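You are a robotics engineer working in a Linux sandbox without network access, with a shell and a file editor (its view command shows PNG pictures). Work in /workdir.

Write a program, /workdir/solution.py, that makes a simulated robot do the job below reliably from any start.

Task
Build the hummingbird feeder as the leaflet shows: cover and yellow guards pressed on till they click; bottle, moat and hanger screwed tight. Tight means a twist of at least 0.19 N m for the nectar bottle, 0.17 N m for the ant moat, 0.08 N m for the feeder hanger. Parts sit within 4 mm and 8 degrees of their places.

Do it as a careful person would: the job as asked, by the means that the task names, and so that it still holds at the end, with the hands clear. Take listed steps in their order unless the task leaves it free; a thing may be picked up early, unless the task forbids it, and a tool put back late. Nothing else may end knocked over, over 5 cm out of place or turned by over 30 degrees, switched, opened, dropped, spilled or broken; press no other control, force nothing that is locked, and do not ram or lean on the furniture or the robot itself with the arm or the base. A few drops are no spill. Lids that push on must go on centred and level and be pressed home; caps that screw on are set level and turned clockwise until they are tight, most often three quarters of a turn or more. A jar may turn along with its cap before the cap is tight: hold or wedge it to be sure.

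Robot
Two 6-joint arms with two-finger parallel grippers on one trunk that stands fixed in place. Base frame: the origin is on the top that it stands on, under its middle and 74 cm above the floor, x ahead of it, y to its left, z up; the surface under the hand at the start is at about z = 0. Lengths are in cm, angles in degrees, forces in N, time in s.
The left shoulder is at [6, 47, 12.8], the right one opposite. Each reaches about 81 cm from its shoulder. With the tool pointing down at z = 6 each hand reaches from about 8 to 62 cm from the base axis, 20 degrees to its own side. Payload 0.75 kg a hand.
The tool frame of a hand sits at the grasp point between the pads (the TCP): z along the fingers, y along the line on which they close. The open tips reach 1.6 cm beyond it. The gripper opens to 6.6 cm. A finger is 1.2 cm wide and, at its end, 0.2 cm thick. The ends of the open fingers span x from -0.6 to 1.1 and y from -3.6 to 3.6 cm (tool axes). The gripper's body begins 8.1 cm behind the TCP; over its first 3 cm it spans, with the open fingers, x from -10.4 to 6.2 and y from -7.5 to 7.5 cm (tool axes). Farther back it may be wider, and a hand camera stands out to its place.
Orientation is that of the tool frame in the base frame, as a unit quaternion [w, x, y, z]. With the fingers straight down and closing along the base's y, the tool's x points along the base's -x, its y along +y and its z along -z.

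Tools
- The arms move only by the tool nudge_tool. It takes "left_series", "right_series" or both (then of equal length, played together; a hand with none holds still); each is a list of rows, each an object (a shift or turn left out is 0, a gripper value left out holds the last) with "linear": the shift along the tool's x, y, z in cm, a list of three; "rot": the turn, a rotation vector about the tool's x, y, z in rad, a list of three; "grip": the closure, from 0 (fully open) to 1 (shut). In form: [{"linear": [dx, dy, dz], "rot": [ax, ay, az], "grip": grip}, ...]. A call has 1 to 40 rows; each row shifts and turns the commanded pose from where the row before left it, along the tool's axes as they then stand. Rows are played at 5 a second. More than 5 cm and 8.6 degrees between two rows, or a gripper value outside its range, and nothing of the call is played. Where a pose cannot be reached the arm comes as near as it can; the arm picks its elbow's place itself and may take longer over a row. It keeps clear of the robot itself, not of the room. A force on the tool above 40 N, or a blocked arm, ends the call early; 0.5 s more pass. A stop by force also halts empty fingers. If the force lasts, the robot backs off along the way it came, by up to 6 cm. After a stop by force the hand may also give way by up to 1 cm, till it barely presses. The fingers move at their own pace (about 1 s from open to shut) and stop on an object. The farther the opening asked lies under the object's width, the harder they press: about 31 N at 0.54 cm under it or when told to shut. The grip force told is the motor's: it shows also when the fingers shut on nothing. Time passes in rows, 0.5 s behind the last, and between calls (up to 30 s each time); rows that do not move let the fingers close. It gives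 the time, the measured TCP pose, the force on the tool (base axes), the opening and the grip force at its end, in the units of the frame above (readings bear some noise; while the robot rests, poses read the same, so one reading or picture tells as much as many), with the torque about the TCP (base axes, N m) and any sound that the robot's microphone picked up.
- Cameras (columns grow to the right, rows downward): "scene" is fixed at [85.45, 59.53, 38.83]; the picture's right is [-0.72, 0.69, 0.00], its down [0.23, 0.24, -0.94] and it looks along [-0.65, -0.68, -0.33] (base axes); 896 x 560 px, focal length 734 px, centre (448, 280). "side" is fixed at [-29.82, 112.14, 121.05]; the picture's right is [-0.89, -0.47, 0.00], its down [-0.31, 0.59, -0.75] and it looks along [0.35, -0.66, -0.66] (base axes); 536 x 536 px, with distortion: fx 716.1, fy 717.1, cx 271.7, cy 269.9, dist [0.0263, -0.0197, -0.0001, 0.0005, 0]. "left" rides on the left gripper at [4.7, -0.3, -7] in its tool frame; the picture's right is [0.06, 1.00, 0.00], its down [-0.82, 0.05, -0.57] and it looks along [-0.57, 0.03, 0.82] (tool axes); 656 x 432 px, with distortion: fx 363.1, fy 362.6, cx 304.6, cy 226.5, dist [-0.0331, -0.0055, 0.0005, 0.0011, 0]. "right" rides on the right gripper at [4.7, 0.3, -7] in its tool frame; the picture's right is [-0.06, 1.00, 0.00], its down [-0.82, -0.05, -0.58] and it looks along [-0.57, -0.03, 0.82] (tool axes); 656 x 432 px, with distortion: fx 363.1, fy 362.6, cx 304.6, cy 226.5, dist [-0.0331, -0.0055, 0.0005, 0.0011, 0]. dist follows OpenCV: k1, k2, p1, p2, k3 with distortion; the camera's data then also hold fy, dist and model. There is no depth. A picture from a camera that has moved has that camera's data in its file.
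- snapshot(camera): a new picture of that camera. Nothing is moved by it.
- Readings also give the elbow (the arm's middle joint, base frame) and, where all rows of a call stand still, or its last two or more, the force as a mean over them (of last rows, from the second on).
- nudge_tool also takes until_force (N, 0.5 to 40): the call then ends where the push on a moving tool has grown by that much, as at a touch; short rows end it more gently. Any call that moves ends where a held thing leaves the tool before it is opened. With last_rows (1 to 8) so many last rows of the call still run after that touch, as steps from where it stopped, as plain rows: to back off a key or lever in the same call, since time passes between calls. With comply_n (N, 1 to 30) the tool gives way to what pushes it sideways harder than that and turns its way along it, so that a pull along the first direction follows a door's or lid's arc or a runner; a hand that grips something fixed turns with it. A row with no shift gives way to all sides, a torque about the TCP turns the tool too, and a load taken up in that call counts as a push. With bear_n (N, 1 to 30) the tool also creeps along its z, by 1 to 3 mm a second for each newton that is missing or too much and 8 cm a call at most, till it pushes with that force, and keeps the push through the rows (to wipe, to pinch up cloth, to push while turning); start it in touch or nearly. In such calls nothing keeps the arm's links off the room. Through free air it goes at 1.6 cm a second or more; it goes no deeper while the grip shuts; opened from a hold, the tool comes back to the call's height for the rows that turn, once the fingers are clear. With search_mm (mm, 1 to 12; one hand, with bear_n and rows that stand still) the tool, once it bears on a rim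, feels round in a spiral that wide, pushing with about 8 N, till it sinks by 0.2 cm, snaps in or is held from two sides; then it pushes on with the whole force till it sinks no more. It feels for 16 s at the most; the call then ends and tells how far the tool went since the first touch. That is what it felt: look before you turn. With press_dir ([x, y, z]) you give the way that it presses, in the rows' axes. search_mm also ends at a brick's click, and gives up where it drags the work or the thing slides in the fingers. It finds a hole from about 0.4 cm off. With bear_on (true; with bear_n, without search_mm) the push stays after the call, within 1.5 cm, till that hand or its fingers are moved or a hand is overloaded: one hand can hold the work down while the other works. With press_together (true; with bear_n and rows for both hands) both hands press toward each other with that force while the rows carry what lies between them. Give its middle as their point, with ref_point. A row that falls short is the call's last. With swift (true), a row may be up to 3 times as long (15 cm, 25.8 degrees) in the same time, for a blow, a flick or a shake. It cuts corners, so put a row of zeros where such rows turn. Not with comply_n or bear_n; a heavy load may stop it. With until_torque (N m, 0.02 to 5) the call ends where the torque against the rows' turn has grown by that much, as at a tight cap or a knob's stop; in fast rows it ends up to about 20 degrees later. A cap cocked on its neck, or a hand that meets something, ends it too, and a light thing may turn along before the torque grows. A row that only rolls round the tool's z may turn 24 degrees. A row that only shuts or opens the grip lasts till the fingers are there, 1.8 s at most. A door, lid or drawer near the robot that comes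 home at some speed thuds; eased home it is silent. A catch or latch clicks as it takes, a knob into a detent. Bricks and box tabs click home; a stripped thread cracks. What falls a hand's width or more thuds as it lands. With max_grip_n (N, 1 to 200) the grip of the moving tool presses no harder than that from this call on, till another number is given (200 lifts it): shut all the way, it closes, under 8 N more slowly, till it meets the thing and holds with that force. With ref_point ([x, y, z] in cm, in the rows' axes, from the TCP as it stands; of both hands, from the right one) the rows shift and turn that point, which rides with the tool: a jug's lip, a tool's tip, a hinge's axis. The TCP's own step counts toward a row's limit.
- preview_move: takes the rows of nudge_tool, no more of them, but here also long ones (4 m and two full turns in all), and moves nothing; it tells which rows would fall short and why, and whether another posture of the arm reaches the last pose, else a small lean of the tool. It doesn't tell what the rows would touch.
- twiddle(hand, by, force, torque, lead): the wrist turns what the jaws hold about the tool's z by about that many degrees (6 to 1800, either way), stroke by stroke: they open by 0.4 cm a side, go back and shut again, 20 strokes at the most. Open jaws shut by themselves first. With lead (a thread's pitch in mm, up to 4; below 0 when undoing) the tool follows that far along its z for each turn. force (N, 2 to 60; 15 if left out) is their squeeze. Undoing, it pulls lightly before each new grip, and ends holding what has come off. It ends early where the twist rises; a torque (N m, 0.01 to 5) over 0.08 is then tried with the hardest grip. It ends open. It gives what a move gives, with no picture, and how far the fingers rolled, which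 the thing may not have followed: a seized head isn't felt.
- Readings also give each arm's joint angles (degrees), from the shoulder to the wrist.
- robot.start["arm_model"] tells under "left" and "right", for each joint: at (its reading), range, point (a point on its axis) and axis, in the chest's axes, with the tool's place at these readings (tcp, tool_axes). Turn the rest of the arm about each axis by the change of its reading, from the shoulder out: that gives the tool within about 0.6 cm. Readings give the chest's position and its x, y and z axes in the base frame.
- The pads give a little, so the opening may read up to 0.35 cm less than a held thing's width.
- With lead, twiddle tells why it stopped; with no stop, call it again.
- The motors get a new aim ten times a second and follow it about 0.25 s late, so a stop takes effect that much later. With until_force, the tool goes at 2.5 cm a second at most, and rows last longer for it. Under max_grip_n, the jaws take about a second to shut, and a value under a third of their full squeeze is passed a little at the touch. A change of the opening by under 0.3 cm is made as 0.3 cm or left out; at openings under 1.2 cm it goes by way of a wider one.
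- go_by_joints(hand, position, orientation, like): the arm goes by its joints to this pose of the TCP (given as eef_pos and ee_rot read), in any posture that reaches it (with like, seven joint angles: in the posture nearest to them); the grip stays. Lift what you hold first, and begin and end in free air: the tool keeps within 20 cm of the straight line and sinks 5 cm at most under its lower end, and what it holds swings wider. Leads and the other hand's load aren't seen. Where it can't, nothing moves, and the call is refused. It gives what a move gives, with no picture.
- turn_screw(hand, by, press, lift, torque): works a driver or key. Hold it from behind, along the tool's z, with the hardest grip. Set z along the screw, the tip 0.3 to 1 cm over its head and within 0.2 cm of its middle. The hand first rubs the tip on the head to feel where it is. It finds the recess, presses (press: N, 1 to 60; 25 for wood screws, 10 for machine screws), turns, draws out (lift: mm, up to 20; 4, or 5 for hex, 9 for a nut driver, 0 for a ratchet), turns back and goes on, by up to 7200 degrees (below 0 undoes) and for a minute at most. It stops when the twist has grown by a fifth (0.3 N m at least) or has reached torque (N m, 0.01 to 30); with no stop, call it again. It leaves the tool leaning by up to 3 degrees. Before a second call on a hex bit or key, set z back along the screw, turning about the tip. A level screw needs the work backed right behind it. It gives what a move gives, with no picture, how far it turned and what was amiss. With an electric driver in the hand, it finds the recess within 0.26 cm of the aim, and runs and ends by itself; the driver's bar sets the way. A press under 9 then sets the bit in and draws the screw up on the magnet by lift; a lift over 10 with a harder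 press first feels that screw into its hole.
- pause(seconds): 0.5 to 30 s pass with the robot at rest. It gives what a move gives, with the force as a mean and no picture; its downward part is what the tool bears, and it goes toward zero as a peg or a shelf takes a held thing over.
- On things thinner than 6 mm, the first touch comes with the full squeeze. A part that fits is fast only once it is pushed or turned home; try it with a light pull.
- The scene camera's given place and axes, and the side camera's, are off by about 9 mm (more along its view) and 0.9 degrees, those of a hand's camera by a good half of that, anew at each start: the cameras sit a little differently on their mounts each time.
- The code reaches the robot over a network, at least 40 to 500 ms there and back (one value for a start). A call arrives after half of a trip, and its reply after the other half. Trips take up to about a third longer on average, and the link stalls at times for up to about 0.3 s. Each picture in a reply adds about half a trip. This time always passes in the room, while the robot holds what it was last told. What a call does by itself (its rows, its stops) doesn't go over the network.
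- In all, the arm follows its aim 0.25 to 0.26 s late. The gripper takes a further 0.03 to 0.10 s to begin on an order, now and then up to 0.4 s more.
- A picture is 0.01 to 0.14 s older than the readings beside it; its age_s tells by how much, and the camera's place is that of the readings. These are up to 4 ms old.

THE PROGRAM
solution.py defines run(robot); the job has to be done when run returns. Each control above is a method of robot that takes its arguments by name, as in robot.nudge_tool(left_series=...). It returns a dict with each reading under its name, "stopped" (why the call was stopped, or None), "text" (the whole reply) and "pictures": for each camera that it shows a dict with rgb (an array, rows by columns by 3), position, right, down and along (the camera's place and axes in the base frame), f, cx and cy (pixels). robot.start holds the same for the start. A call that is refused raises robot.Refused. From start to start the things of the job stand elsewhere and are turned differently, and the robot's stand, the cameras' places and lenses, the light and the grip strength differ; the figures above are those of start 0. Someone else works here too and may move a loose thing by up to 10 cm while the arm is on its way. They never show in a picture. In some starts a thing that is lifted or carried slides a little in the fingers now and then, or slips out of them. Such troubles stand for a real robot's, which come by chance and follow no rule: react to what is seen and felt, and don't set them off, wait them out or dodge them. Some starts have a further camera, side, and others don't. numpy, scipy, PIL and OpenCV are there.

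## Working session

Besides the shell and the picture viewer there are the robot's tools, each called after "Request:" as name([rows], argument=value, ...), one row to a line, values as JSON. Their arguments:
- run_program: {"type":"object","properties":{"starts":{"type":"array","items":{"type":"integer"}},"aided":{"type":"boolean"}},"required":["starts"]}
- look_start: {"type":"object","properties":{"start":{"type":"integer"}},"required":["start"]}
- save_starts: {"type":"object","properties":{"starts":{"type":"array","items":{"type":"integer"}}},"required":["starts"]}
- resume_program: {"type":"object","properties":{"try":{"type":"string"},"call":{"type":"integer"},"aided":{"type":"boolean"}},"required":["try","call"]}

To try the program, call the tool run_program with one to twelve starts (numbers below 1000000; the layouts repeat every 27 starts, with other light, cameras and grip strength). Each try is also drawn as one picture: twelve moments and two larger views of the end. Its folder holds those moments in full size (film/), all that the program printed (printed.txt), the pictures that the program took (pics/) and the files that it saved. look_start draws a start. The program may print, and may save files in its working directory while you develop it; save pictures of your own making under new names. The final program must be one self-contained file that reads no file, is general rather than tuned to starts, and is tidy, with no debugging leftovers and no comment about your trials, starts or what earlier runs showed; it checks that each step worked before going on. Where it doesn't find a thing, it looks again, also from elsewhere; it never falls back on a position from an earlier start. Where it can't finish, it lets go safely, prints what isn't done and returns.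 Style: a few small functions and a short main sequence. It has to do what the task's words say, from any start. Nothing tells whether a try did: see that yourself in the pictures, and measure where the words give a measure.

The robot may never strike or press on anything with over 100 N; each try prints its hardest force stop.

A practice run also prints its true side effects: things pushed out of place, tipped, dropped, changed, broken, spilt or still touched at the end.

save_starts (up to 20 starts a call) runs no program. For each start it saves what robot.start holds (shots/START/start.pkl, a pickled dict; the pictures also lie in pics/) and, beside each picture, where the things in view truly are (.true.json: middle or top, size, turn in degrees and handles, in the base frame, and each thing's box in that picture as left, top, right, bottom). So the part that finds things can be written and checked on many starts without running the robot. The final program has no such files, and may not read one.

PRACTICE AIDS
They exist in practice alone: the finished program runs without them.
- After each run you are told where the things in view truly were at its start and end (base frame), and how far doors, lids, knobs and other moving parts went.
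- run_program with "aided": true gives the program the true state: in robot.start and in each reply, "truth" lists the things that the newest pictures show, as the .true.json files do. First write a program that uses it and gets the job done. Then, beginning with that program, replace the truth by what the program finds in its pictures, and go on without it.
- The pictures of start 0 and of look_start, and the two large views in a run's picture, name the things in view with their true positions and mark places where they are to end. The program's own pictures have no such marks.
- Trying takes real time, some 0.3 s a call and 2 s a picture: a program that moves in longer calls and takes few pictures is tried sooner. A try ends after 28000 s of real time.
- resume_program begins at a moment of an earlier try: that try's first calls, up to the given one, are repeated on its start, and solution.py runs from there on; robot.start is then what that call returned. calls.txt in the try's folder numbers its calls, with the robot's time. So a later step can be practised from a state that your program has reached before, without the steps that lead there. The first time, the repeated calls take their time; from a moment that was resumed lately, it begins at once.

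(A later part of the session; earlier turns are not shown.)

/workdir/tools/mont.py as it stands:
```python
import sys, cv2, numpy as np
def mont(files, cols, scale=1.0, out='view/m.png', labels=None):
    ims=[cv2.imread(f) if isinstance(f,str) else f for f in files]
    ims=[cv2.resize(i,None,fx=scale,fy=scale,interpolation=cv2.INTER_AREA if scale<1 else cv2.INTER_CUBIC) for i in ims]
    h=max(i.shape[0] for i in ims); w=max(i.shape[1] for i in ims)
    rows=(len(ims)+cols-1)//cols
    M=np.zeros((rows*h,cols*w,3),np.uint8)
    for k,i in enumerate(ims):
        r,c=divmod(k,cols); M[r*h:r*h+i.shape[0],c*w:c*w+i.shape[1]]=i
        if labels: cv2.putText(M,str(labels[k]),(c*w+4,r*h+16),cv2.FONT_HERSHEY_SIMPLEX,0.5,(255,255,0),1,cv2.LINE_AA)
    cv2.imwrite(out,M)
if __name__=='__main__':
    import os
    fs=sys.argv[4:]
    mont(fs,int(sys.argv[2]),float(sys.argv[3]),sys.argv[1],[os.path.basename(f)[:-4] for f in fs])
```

```bash
cd /workdir; ls runs/004_start0 runs/004_start0/pics | head -70 | tr '\n' ' '; cut -c1-330 runs/004_start0/printed.txt | head -70; head -5 runs/004_start0/calls.txt
```

```text
runs/004_start0: calls.txt film film.png pics printed.txt solution.py  runs/004_start0/pics: 000_left.json 000_left.png 000_right.json 000_right.png 000_scene.json 000_scene.png 000_side.json 000_side.png 002_left.json 002_left.png 004_left.json 004_left.png 006_left.json 006_left.png 009_left.json 009_left.png 011_right.json 011_right.png 013_right.json 013_right.png 016_right.json 016_right.png 018_right.json 018_right.png 020_right.json 020_right.png 023_right.json 023_right.png 025_right.json 025_right.png 027_right.json 027_right.png 030_right.json 030_right.png 032_right.json 032_right.png 034_right.json 034_right.png 037_left.json 037_left.png 039_left.json 039_left.png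 041_left.json 041_left.png 044_left.json 044_left.png /workdir/runs/004_start0 True
{'truth': [{'name': 'feeder basin', 'centre': [29.5, -3.5, 1.5], 'size': [13.0, 13.0, 3.0], 'yaw': -90.0, 'tilt': 0, 'foot_top_z': [0.0, 3.0]}, {'name': 'perch ring', 'centre': [28.4, -23.7, 0.8], 'size': [17.2, 17.2, 1.5], 'yaw': -83.0, 'tilt': 0, 'foot_top_z': [0.0, 1.5], 'handles': [[33.2, -27.4, 1.0]]}, {'name': 'plastic flo
left [37, 19, 21] -> [37.18, 18.82, 20.65] [ 0.34  0.34 -0.23] [3.2, -2.1, 1.4] None [] 0.9 0.83
snap 0.81 ['stopped', 'text', 'taken', 'truth', 'pictures']
time_s: 0.9
left_eef_pos: [37.18, 18.82, 20.65]
left_ee_rot: [-0.003, 0.002, 1.0, 0.003]
left_ft_force: [3.2, -2.1, 1.4]
left_moment: [0.02, 0.03, -0.01]
left_finger_gap: 6.59
left_gripper_force: 0.1
left_joint angles: [42.1, 12.3, 0.0, 78.1, 0.0, 90.0, 41.8]
left_elbow: [15.1, 38.77, 40.8]
right_eef_pos: [27.59, -7.79, 20.9]
right_ee_rot: [-0.004, -0.004, 1.0, -0.006]
right_ft_force: [1.1, 0.4, 1.2]
right_moment: [-0.04, 0.0, -0.03]
right_finger_gap: 6.59
right_gripper_force: 0.0
right_joint angles: [61.1, 18.4, 0.0, 68.8, 0.1, 93.8, 60.6]
right_elbow: [13.31, -33.78, 39.4]
left joints allow a turn about the tool's z of: [210.0, -130.0]
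chest position: [0.0, -0.0, 12.8]
chest axes: [[1.0, 0.0, 0.0], [0.0, 1.0, 0.0], [0.0, 0.0, 1.0]]
['stopped', 'text', 'time_s', 'left_eef_pos', 'left_ee_rot', 'left_ft_force', 'left_moment', 'left_finger_gap', 'left_gripper_force', 'left_joint angles', 'left_elbow', 'right_eef_pos', 'right_ee_rot', 'right_ft_force', 'right_moment', 'right_finger_gap', 'right_gripper_force', 'right_joint angles', 'right_elbow', "left joints a
left [42, 12, 22] -> [41.68, 12.3, 21.93] [ 0.4   0.66 -0.28] [-2.6, 1.5, -1.2] None [] 2.5 1.18
snap 0.83 ['stopped', 'text', 'taken', 'truth', 'pictures']
left [45, 14, 19] -> [45.01, 13.94, 19.63] [-0.4  -0.39  0.28] [0.8, -0.3, 1.0] None [] 4.0 1.08
snap 0.84 ['stopped', 'text', 'taken', 'truth', 'pictures']
left [45, 25, 15] -> [45.22, 24.9, 14.61] [0.   0.11 0.46] [0.7, -0.9, 1.0] None [] 6.2 1.53
snap 0.99 ['stopped', 'text', 'taken', 'truth', 'pictures']
right [45, 0, 19] -> [41.52, -1.22, 19.6] [0.32 4.13 0.17] [-1.4, -2.4, -0.8] None [] 8.4 1.72
snap 0.73 ['stopped', 'text', 'taken', 'truth', 'pictures']
right [45, -8, 19] -> [42.0, -8.97, 18.95] [-0.09  4.13 -0.13] [2.1, 2.4, 0.1] None [] 10.3 1.27
snap 0.73 ['stopped', 'text', 'taken', 'truth', 'pictures']
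right [45, 0, 12] -> [41.29, -1.65, 12.43] [-0.04  4.26  0.23] [-2.6, -3.7, -1.1] None [] 12.2 1.17
snap 0.93 ['stopped', 'text', 'taken', 'truth', 'pictures']
right [40, -14, 10] -> [36.35, -15.12, 10.25] [-0.46  4.01 -0.23] [2.5, 2.2, -0.5] None [] 14.3 1.55
snap 0.74 ['stopped', 'text', 'taken', 'truth', 'pictures']
right [40, -14, 6] -> [36.22, -15.17, 7.33] [ 0.57  3.32 -0.34] [0.4, -0.8, 1.1] None [] 15.8 1.06
snap 0.78 ['stopped', 'text', 'taken', 'truth', 'pictures']
right [28, -24, 9] -> [24.61, -25.44, 10.49] [0.23 3.55 0.11] [1.4, 2.3, 0.4] None [] 18.1 1.69
snap 0.93 ['stopped', 'text', 'taken', 'truth', 'pictures']
right [26, -4, 10] -> [22.36, -5.86, 11.71] [-0.23  3.32  0.23] [-0.7, -2.3, -0.3] None [] 20.6 1.85
snap 0.76 ['stopped', 'text', 'taken', 'truth', 'pictures']
right [36, -4, 6] -> [31.74, -5.53, 7.17] [-0.11  3.67  0.  ] [-1.4, -3.8, -0.8] None [] 22.5 1.34
snap 0.75 ['stopped', 'text', 'taken', 'truth', 'pictures']
right [36, -4.5, 3] -> [31.75, -5.61, 4.65] [0.46 3.21 0.23] [-0.2, 1.1, -0.4] None [] 24.1 1.01
snap 0.89 ['stopped', 'text', 'taken', 'truth', 'pictures']
right [45, 2.8, 5] -> [39.62, 0.93, 5.97] [0.57 3.21 0.57] [-1.1, -1.7, 4.0] None [] 26.0 1.89
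snap 1.05 ['stopped', 'text', 'taken', 'truth', 'pictures']
right [35, -15, 15] -> [30.46, -16.95, 15.64] [0.   3.9  0.23] [1.3, 2.1, 1.0] None [] 28.8 2.31
snap 0.74 ['stopped', 'text', 'taken', 'truth', 'pictures']
left [44, 16, 9] -> [43.8, 16.22, 9.11] [ 0.23  0.34 -0.11] [-2.8, 2.4, -1.1] None [] 30.7 1.33
snap 0.96 ['stopped', 'text', 'taken', 'truth', 'pictures']
left [37, 21, 8] -> [37.4, 20.89, 7.67] [0.34 0.46 0.11] [2.3, -1.1, -0.3] None [] 32.5 1.2
snap 0.73 ['stopped', 'text', 'taken', 'truth', 'pictures']
left [28, 24, 5] -> [28.36, 23.87, 4.95] [0.23 0.11 0.11] [1.3, -2.2, -0.7] None [] 34.4 1.4
snap 0.76 ['stopped', 'text', 'taken', 'truth', 'pictures']
left [28, 24, 15] -> [28.03, 24.3, 14.36] [0.69 0.34 0.23] [0.7, 0.0, -0.9] None [] 36.3 1.37
snap 0.94 ['stopped', 'text', 'taken', 'truth', 'pictures']
time_s: 38.4
left_eef_pos: [28.04, 24.27, 14.51]
left_ee_rot: [-0.003, -0.002, 1.0, 0.006]
left_ft_force: [0.9, 0.0, -2.0]
left_mean force: [0.21, 0.37, -1.72]
left_moment: [-0.05, -0.03, -0.02]
left_finger_gap: 6.59
left_gripper_force: 0.1
left_joint angles: [46.0, -5.2, 0.0, 112.1, -0.1, 73.9, 46.2]
1 0.9 s nudge_tool
2 1.1 s snapshot
3 2.5 s nudge_tool
4 2.8 s snapshot
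5 4.0 s nudge_tool
```

```bash
cd /workdir; P=runs/004_start0/pics; python3 tools/mont.py view/m.png 3 1.0 $P/004_left.png $P/006_left.png $P/009_left.png $P/011_right.png $P/013_right.png $P/016_right.png; python3 tools/mont.py view/m2.png 3 1.0 $P/018_right.png $P/020_right.png $P/023_right.png $P/025_right.png $P/030_right.png $P/032_right.png $P/037_left.png $P/039_left.png $P/041_left.png
```

```text
(no output)
```

View /workdir/view/m.png

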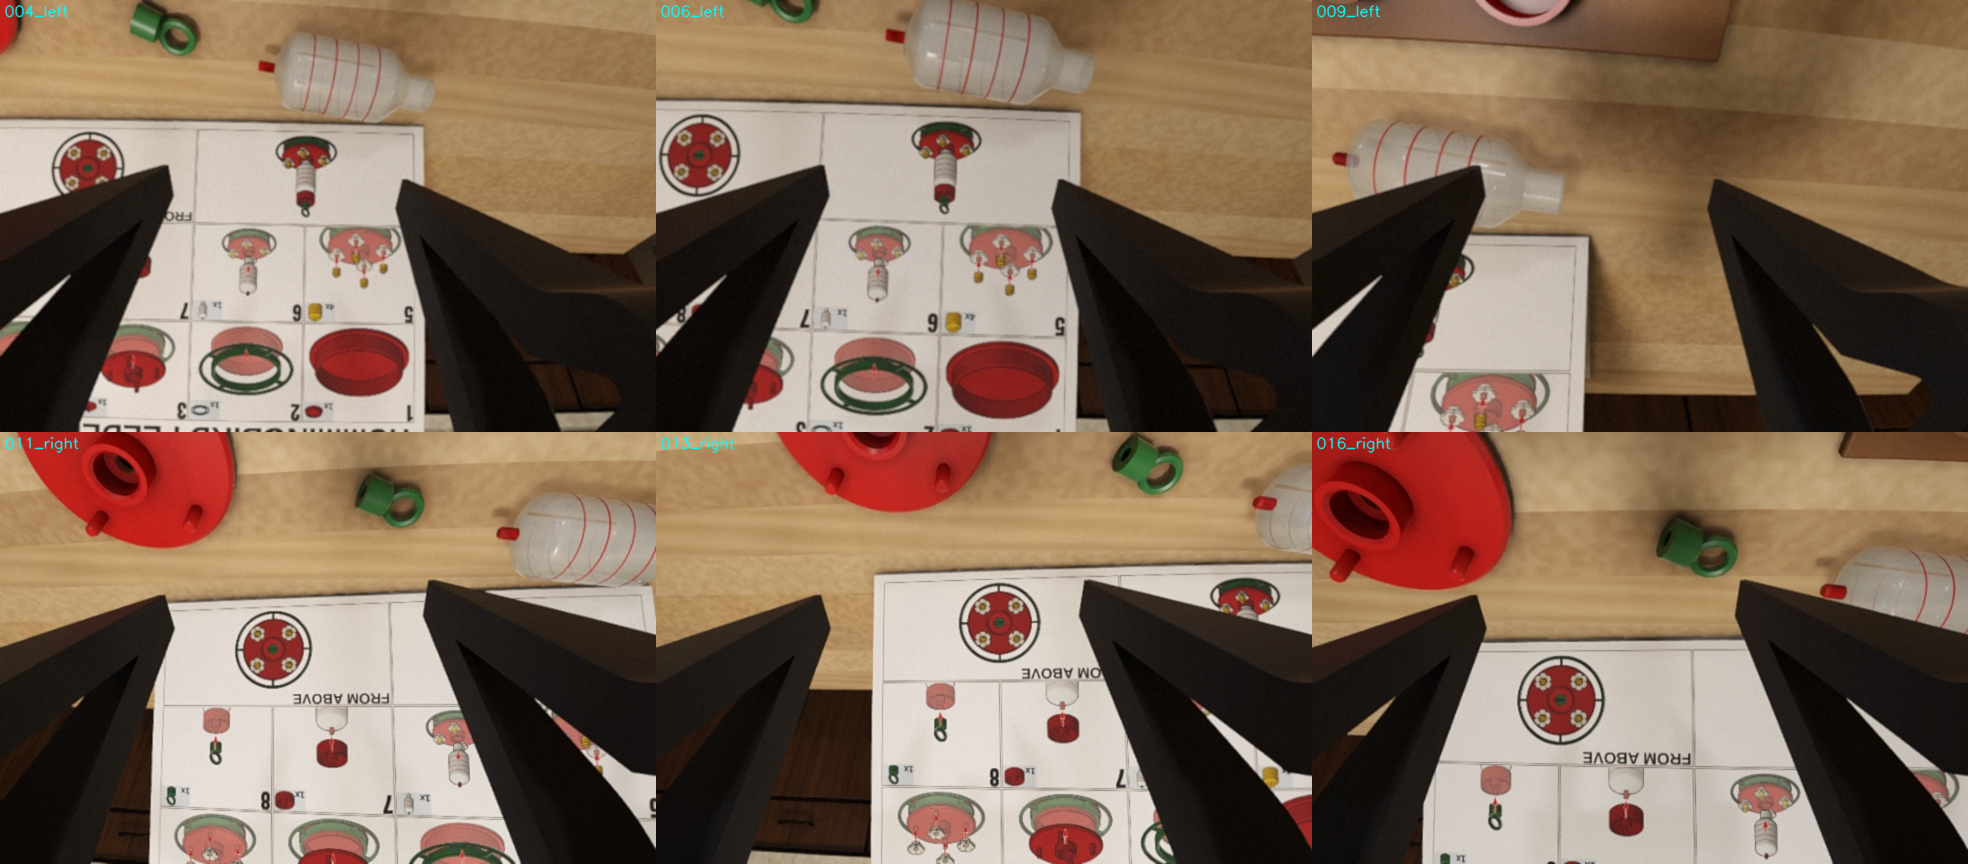

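View /workdir/view/m2.png

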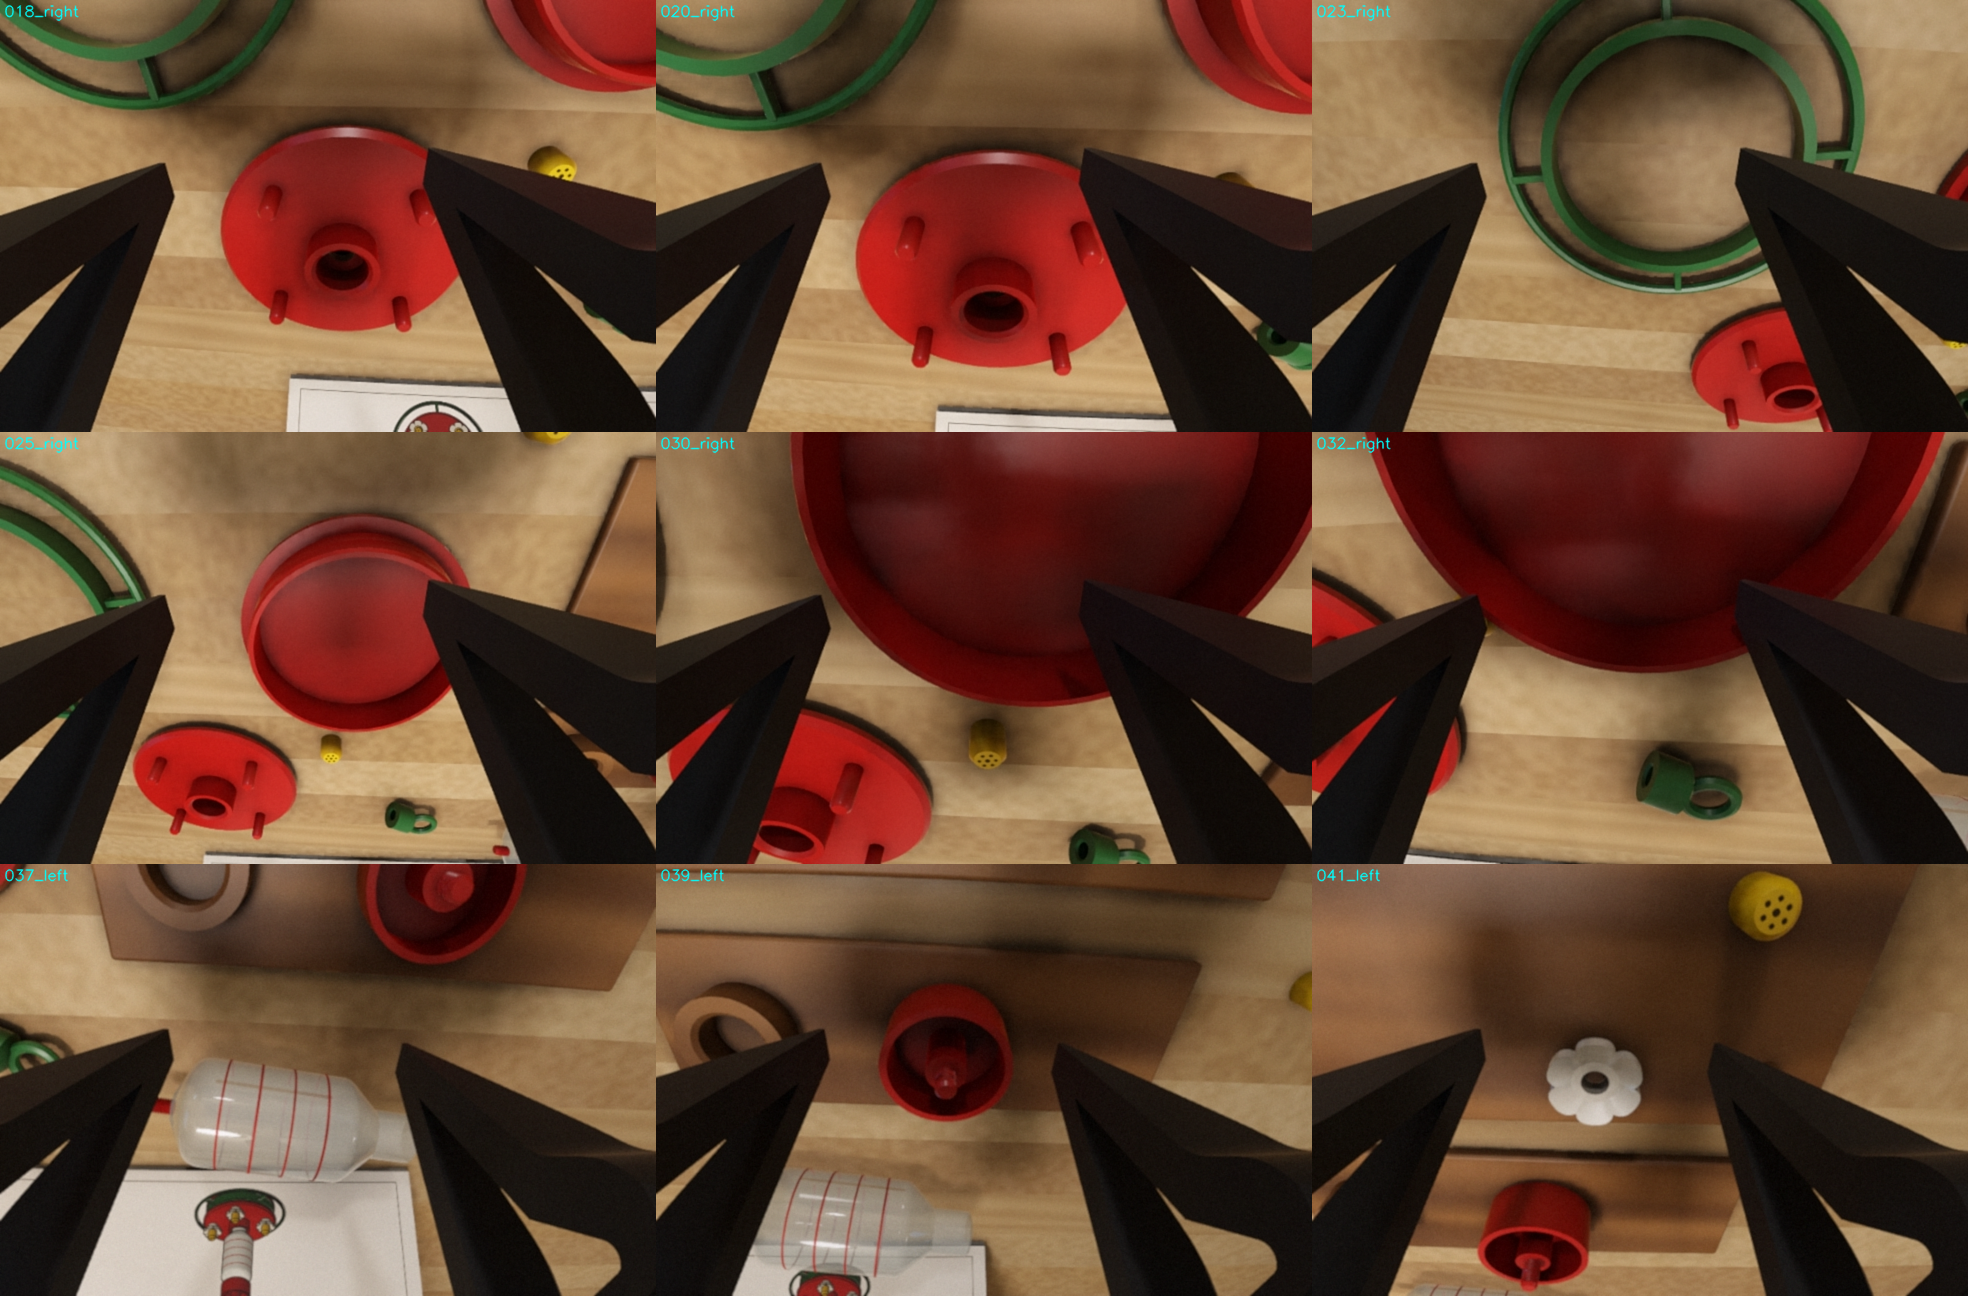

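```bash
cd /workdir; python3 - <<'EOF'
import cv2,numpy as np,sys
sys.path.insert(0,'tools')
from mont import mont
out=[]
for f in ['runs/004_start0/pics/009_left.png','runs/004_start0/pics/018_right.png','shots/5/pics/000_right.png','shots/3/pics/000_right.png']:
    im=cv2.imread(f); g=np.log(cv2.cvtColor(im,cv2.COLOR_BGR2GRAY).astype(np.float32)+8)
    h=cv2.GaussianBlur(g,(0,0),1.0)-cv2.GaussianBlur(g,(0,0),5)
    out.append(cv2.cvtColor(np.clip(128+h*2500,0,255).astype(np.uint8),cv2.COLOR_GRAY2BGR))
mont(out,2,1.0,'view/m.png')
EOF
```

```text
(no output)
```

View /workdir/view/m.png

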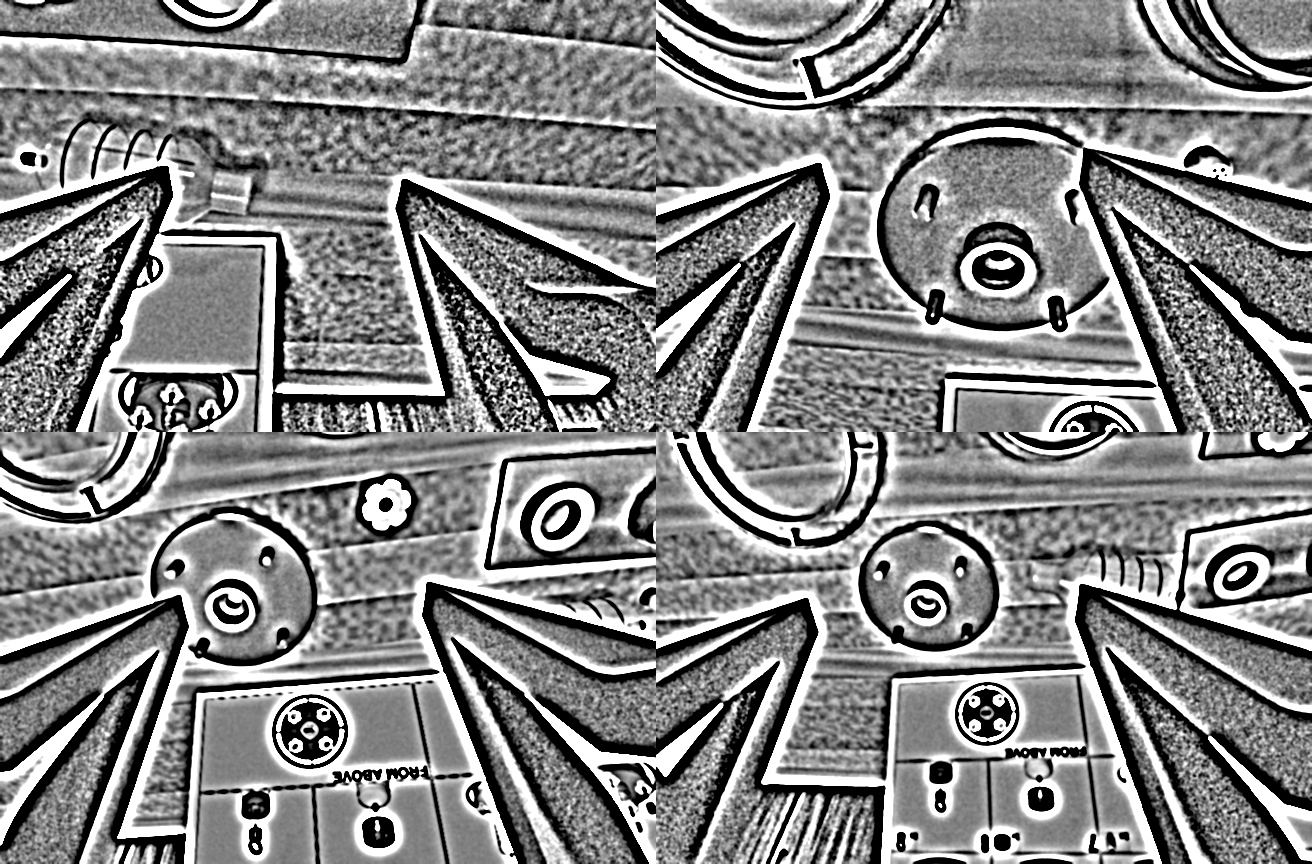

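```bash
cd /workdir; ls; mkdir -p dev; python3 - <<'EOF'
import pickle,numpy as np
np.set_printoptions(precision=3,suppress=True,linewidth=200)
from scipy.spatial.transform import Rotation as Rot
for s in range(0,29,2):
    d=pickle.load(open(f'shots/{s}/start.pkl','rb'))
    o=[]
    for h in('left','right'):
        q=d[h+'_ee_rot'];R=Rot.from_quat([q[1],q[2],q[3],q[0]]).as_matrix();p=np.array(d[h+'_eef_pos']);c=d['pictures'][h]
        o.append(f"{R.T@(c['position']-p)} {R.T@c['along']} f{c['f']:.0f} c{c['cx']:.0f},{c['cy']:.0f} {c['rgb'].shape[:2]}")
    print(s,*o, d['pictures']['scene']['position'],d['pictures']['scene']['f'],d['pictures']['side']['position'],d['pictures']['side']['rgb'].shape[:2])
EOF
```

```text
pics
runs
shots
solution.py
start0
tools
view
0 [ 4.81  -0.3   -6.969] [-0.576  0.036  0.817] f363 c305,226 (432, 656) [ 4.584  0.279 -7.101] [-0.576 -0.031  0.817] f363 c305,226 (432, 656) [85.45 59.53 38.83] 733.5 [-29.82 112.14 121.05] (536, 536)
2 [ 4.698 -0.236 -6.948] [-0.575  0.034  0.818] f363 c305,226 (432, 656) [ 4.768  0.186 -7.037] [-0.574 -0.033  0.818] f363 c305,226 (432, 656) [84.31 43.52 69.46] 691.3 [-12.16 -59.8  115.53] (536, 536)
4 [ 4.823 -0.241 -6.957] [-0.573  0.035  0.819] f363 c305,226 (432, 656) [ 4.649  0.189 -7.068] [-0.573 -0.033  0.819] f363 c305,226 (432, 656) [96.91 -1.9  67.51] 734.8 [-45.64  73.49  87.23] (536, 536)
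6 [ 4.811 -0.255 -6.957] [-0.575  0.035  0.818] f363 c305,226 (432, 656) [ 4.525  0.191 -6.922] [-0.575 -0.033  0.818] f363 c305,226 (432, 656) [87.12 52.89 60.75] 698.9 [  9.26 -12.59 104.16] (536, 536)
8 [ 4.692 -0.377 -6.951] [-0.574  0.034  0.818] f363 c305,226 (432, 656) [ 4.766  0.41  -7.072] [-0.575 -0.034  0.817] f363 c305,226 (432, 656) [57.15 65.   70.8 ] 701.5 [-22.25 121.2  114.95] (536, 536)
10 [ 4.733 -0.201 -6.987] [-0.574  0.036  0.818] f363 c305,226 (432, 656) [ 4.737  0.146 -7.038] [-0.574 -0.031  0.818] f363 c305,226 (432, 656) [92.76  9.38 74.21] 662.4 [ -71.89 -107.29  104.53] (536, 536)
12 [ 4.84  -0.295 -6.937] [-0.578  0.035  0.816] f363 c305,226 (432, 656) [ 4.577  0.239 -7.062] [-0.577 -0.034  0.816] f363 c305,226 (432, 656) [106.08  66.2   90.54] 769.3 [ 14.17  -3.63 104.15] (536, 536)
14 [ 4.695 -0.193 -6.961] [-0.576  0.033  0.817] f363 c305,226 (432, 656) [ 4.823  0.194 -7.056] [-0.575 -0.035  0.817] f363 c305,226 (432, 656) [-35.37  48.39  70.1 ] 769.3 [101.62   2.26  70.05] (536, 536)
16 [ 4.797 -0.277 -6.979] [-0.574  0.034  0.818] f363 c305,226 (432, 656) [ 4.609  0.242 -7.062] [-0.573 -0.034  0.819] f363 c305,226 (432, 656) [71.06 75.1  42.96] 679.9 [  5.54 113.08  81.17] (536, 536)
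18 [ 4.767 -0.231 -6.958] [-0.574  0.034  0.818] f363 c305,226 (432, 656) [ 4.709  0.084 -7.077] [-0.573 -0.034  0.819] f363 c305,226 (432, 656) [-20.65 -43.02  86.14] 706.7 [-5.88 53.26 86.13] (536, 536)
20 [ 4.667 -0.267 -6.96 ] [-0.575  0.034  0.818] f363 c305,226 (432, 656) [ 4.826  0.287 -7.05 ] [-0.574 -0.035  0.818] f363 c305,226 (432, 656) [-10.67 -45.18  82.56] 741.1 [-16.18  33.32  82.47] (536, 536)
22 [ 4.712 -0.217 -6.979] [-0.575  0.036  0.818] f363 c305,226 (432, 656) [ 4.817  0.206 -7.027] [-0.575 -0.032  0.818] f363 c305,226 (432, 656) [92.59 -6.55 77.2 ] 686.9 [ -72.64 -108.92   98.42] (536, 536)
24 [ 4.723 -0.222 -6.989] [-0.574  0.035  0.818] f363 c305,226 (432, 656) [ 4.823  0.178 -7.066] [-0.575 -0.035  0.818] f363 c305,226 (432, 656) [-19.97 -48.84  86.72] 769.3 [94.6  -1.04 70.8 ] (536, 536)
26 [ 4.726 -0.182 -6.949] [-0.574  0.037  0.818] f363 c305,226 (432, 656) [ 4.804  0.119 -7.065] [-0.575 -0.032  0.818] f363 c305,226 (432, 656) [  1.86 -49.91  87.59] 769.3 [38.46 72.06 60.96] (536, 536)
28 [ 4.627 -0.327 -6.962] [-0.572  0.037  0.819] f363 c305,226 (432, 656) [ 4.827  0.34  -7.048] [-0.574 -0.033  0.818] f363 c305,226 (432, 656) [ 87.58 -13.96  78.84] 624.2 [-22.99 -68.81 113.83] (536, 536)
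```

```bash
cd /workdir; cat > dev/kin.py <<'EOF'
import numpy as np
from scipy.spatial.transform import Rotation as Rot
DOWN=np.diag([-1.,1,-1])
def q2R(q): return Rot.from_quat([q[1],q[2],q[3],q[0]]).as_matrix()
def R2q(R):
    q=Rot.from_matrix(R).as_quat(); return [float(q[3]),float(q[0]),float(q[1]),float(q[2])]
def rx(a):
    c,s=np.cos(a),np.sin(a); return np.array([[1,0,0],[0,c,-s],[0,s,c]])
def ry(a):
    c,s=np.cos(a),np.sin(a); return np.array([[c,0,s],[0,1,0],[-s,0,c]])
def rz(a):
    c,s=np.cos(a),np.sin(a); return np.array([[c,-s,0],[s,c,0],[0,0,1]])
UP,FORE,HAND=np.array([6.,0,30.]),30.,20.
SH={'left':np.array([6,47,12.8]),'right':np.array([6,-47,12.8])}
# canonical joints (right arm's signs), radians
SIGN={'left':np.array([-1,1,1,-1,1,-1.]),'right':np.ones(6)}
def fk(h,q):
    R=rz(q[0])@ry(q[1]); e=SH[h]+R@UP; R=R@ry(q[2]); w=e+R[:,2]*FORE
    R=R@rz(q[3])@ry(q[4])@rz(q[5]); return w+R[:,2]*HAND,R
def ik(h,p,R):
    w=p-R[:,2]*HAND-SH[h]; q0=np.arctan2(w[1],w[0]); r=np.hypot(w[0],w[1]); d=np.hypot(r,w[2]); u=np.linalg.norm(UP)
    c=(d*d-u*u-FORE**2)/(2*u*FORE)
    if abs(c)>1: return None
    bend=np.arccos(c); a=np.arctan2(UP[0],UP[2])
    q1=np.arctan2(r,w[2])-np.arctan2(FORE*np.sin(bend),u+FORE*np.cos(bend))-a; q2=bend+a
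    M=(rz(q0)@ry(q1+q2)).T@R
    q4=np.arccos(np.clip(M[2,2],-1,1)); q3=np.arctan2(M[1,2],M[0,2]); q5=np.arctan2(M[2,1],-M[2,0])
    return np.array([q0,q1,q2,q3,q4,q5])
def pose(h,p,yaw,tilt=0.):
    """tool down, camera side towards the shoulder, turned by yaw, leaning outwards by tilt"""
    az=np.arctan2(p[1]-SH[h][1],p[0]-SH[h][0])
    return rz(az)@ry(-np.radians(tilt))@rz(np.radians(yaw))@DOWN
def rows(p0,R0,p1,R1,step=3.0,ang=8.0):
    rv=Rot.from_matrix(R0.T@R1).as_rotvec()
    n=int(max(1,np.ceil(np.linalg.norm(p1-p0)/step),np.ceil(np.degrees(np.linalg.norm(rv))/ang)))
    out=[];R=R0
    for i in range(n):
        out.append({'linear':(R.T@(p1-p0)/n).tolist(),'rot':(rv/n).tolist()})
        R=R@Rot.from_rotvec(rv/n).as_matrix()
    return out
EOF
python3 - <<'EOF'
import sys,pickle; sys.path.insert(0,'/workdir/dev')
from kin import *
np.set_printoptions(precision=2,suppress=True,linewidth=200)
for s in (0,2,7):
    d=pickle.load(open(f'/workdir/shots/{s}/start.pkl','rb'))
    for h in SH:
        q=np.array(d['arm_model'][h]['at'])[[0,1,3,4,5,6]]
        print(q, np.degrees(ik(h,np.array(d[h+'_eef_pos']),q2R(d[h+'_ee_rot'])))*SIGN[h], fk(h,np.radians(q)*SIGN[h])[0]-d[h+'_eef_pos'])
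EOF
cat > solution.py <<'EOF'
import sys,pickle,time; sys.path.insert(0,'/workdir/dev')
from kin import *
def run(robot):
    rng=np.random.default_rng(1); log=[]
    def go(h,p,R):
        try: r=robot.go_by_joints(hand=h,position=[float(v) for v in p],orientation=R2q(R))
        except robot.Refused as e: print('refused',h,p,e); return
        print(h,np.round(p,1),np.round(np.array(r[h+'_eef_pos'])-p,2),r['stopped'],r['time_s'],r[h+'_joint angles'])
        return r
    for h,sg in (('right',-1),('left',1)):
        o='left' if h=='right' else 'right'
        p=np.array([25,-sg*42.,25]); go(o,p,pose(o,p,0))
        pts=[]
        for x,ys in ((18,(28,18,8,-2)),(27,(-4,4,12,20,28,36)),(36,(36,28,20,12,4)),(42,(10,20,30))):
            for y in ys:
                for k in range(2):
                    pts.append((x+rng.uniform(-2,2),sg*(y+rng.uniform(-2,2)),rng.uniform(12,22)))
        for p in pts:
            p=np.array(p)
            for _ in range(20):
                R=pose(h,p,rng.uniform(-60,60)-sg*-30,rng.choice([0,0,-15,15,25]))
                q=ik(h,p,R)
                if q is not None and q[2]>0.6: break
            else: continue
            r=go(h,p,R)
            if r is None: continue
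            r=robot.pause(seconds=0.5)
            s=robot.snapshot(camera=h)['pictures'][h]
            log.append(dict(h=h,cmd=(p,R),r={k:v for k,v in r.items() if k not in('pictures','text')},pic=s))
    pickle.dump(dict(log=log,start=robot.start),open('calib.pkl','wb'))
EOF
```

```text
[42.12 13.21 76.29  0.03 91.76 41.72] [42.11 13.09 76.37  0.02 91.76 41.77] [ 0.03 -0.04 -0.05]
[61.11 18.39 68.78  0.14 94.04 60.62] [61.13 18.33 68.79  0.1  94.11 60.8 ] [ 0.02  0.03 -0.04]
[ 37.26  -4.39  78.82  -0.03 106.69  37.18] [ 37.28  -4.51  78.87  -0.06 106.69  37.26] [ 0.04 -0.03 -0.04]
[ 62.12  27.58  47.37   0.07 106.32  61.55] [ 62.18  27.6   47.22  -0.04 106.46  61.6 ] [ 0.02  0.01 -0.06]
[ 49.86   5.77  74.95   0.05 100.51  49.57] [ 49.87   5.74  74.89   0.02 100.59  49.64] [ 0.01 -0.02 -0.05]
[54.01 26.13 56.86  0.03 98.37 53.52] [54.03 26.08 56.86 -0.03 98.46 53.57] [ 0.02  0.03 -0.04]
```

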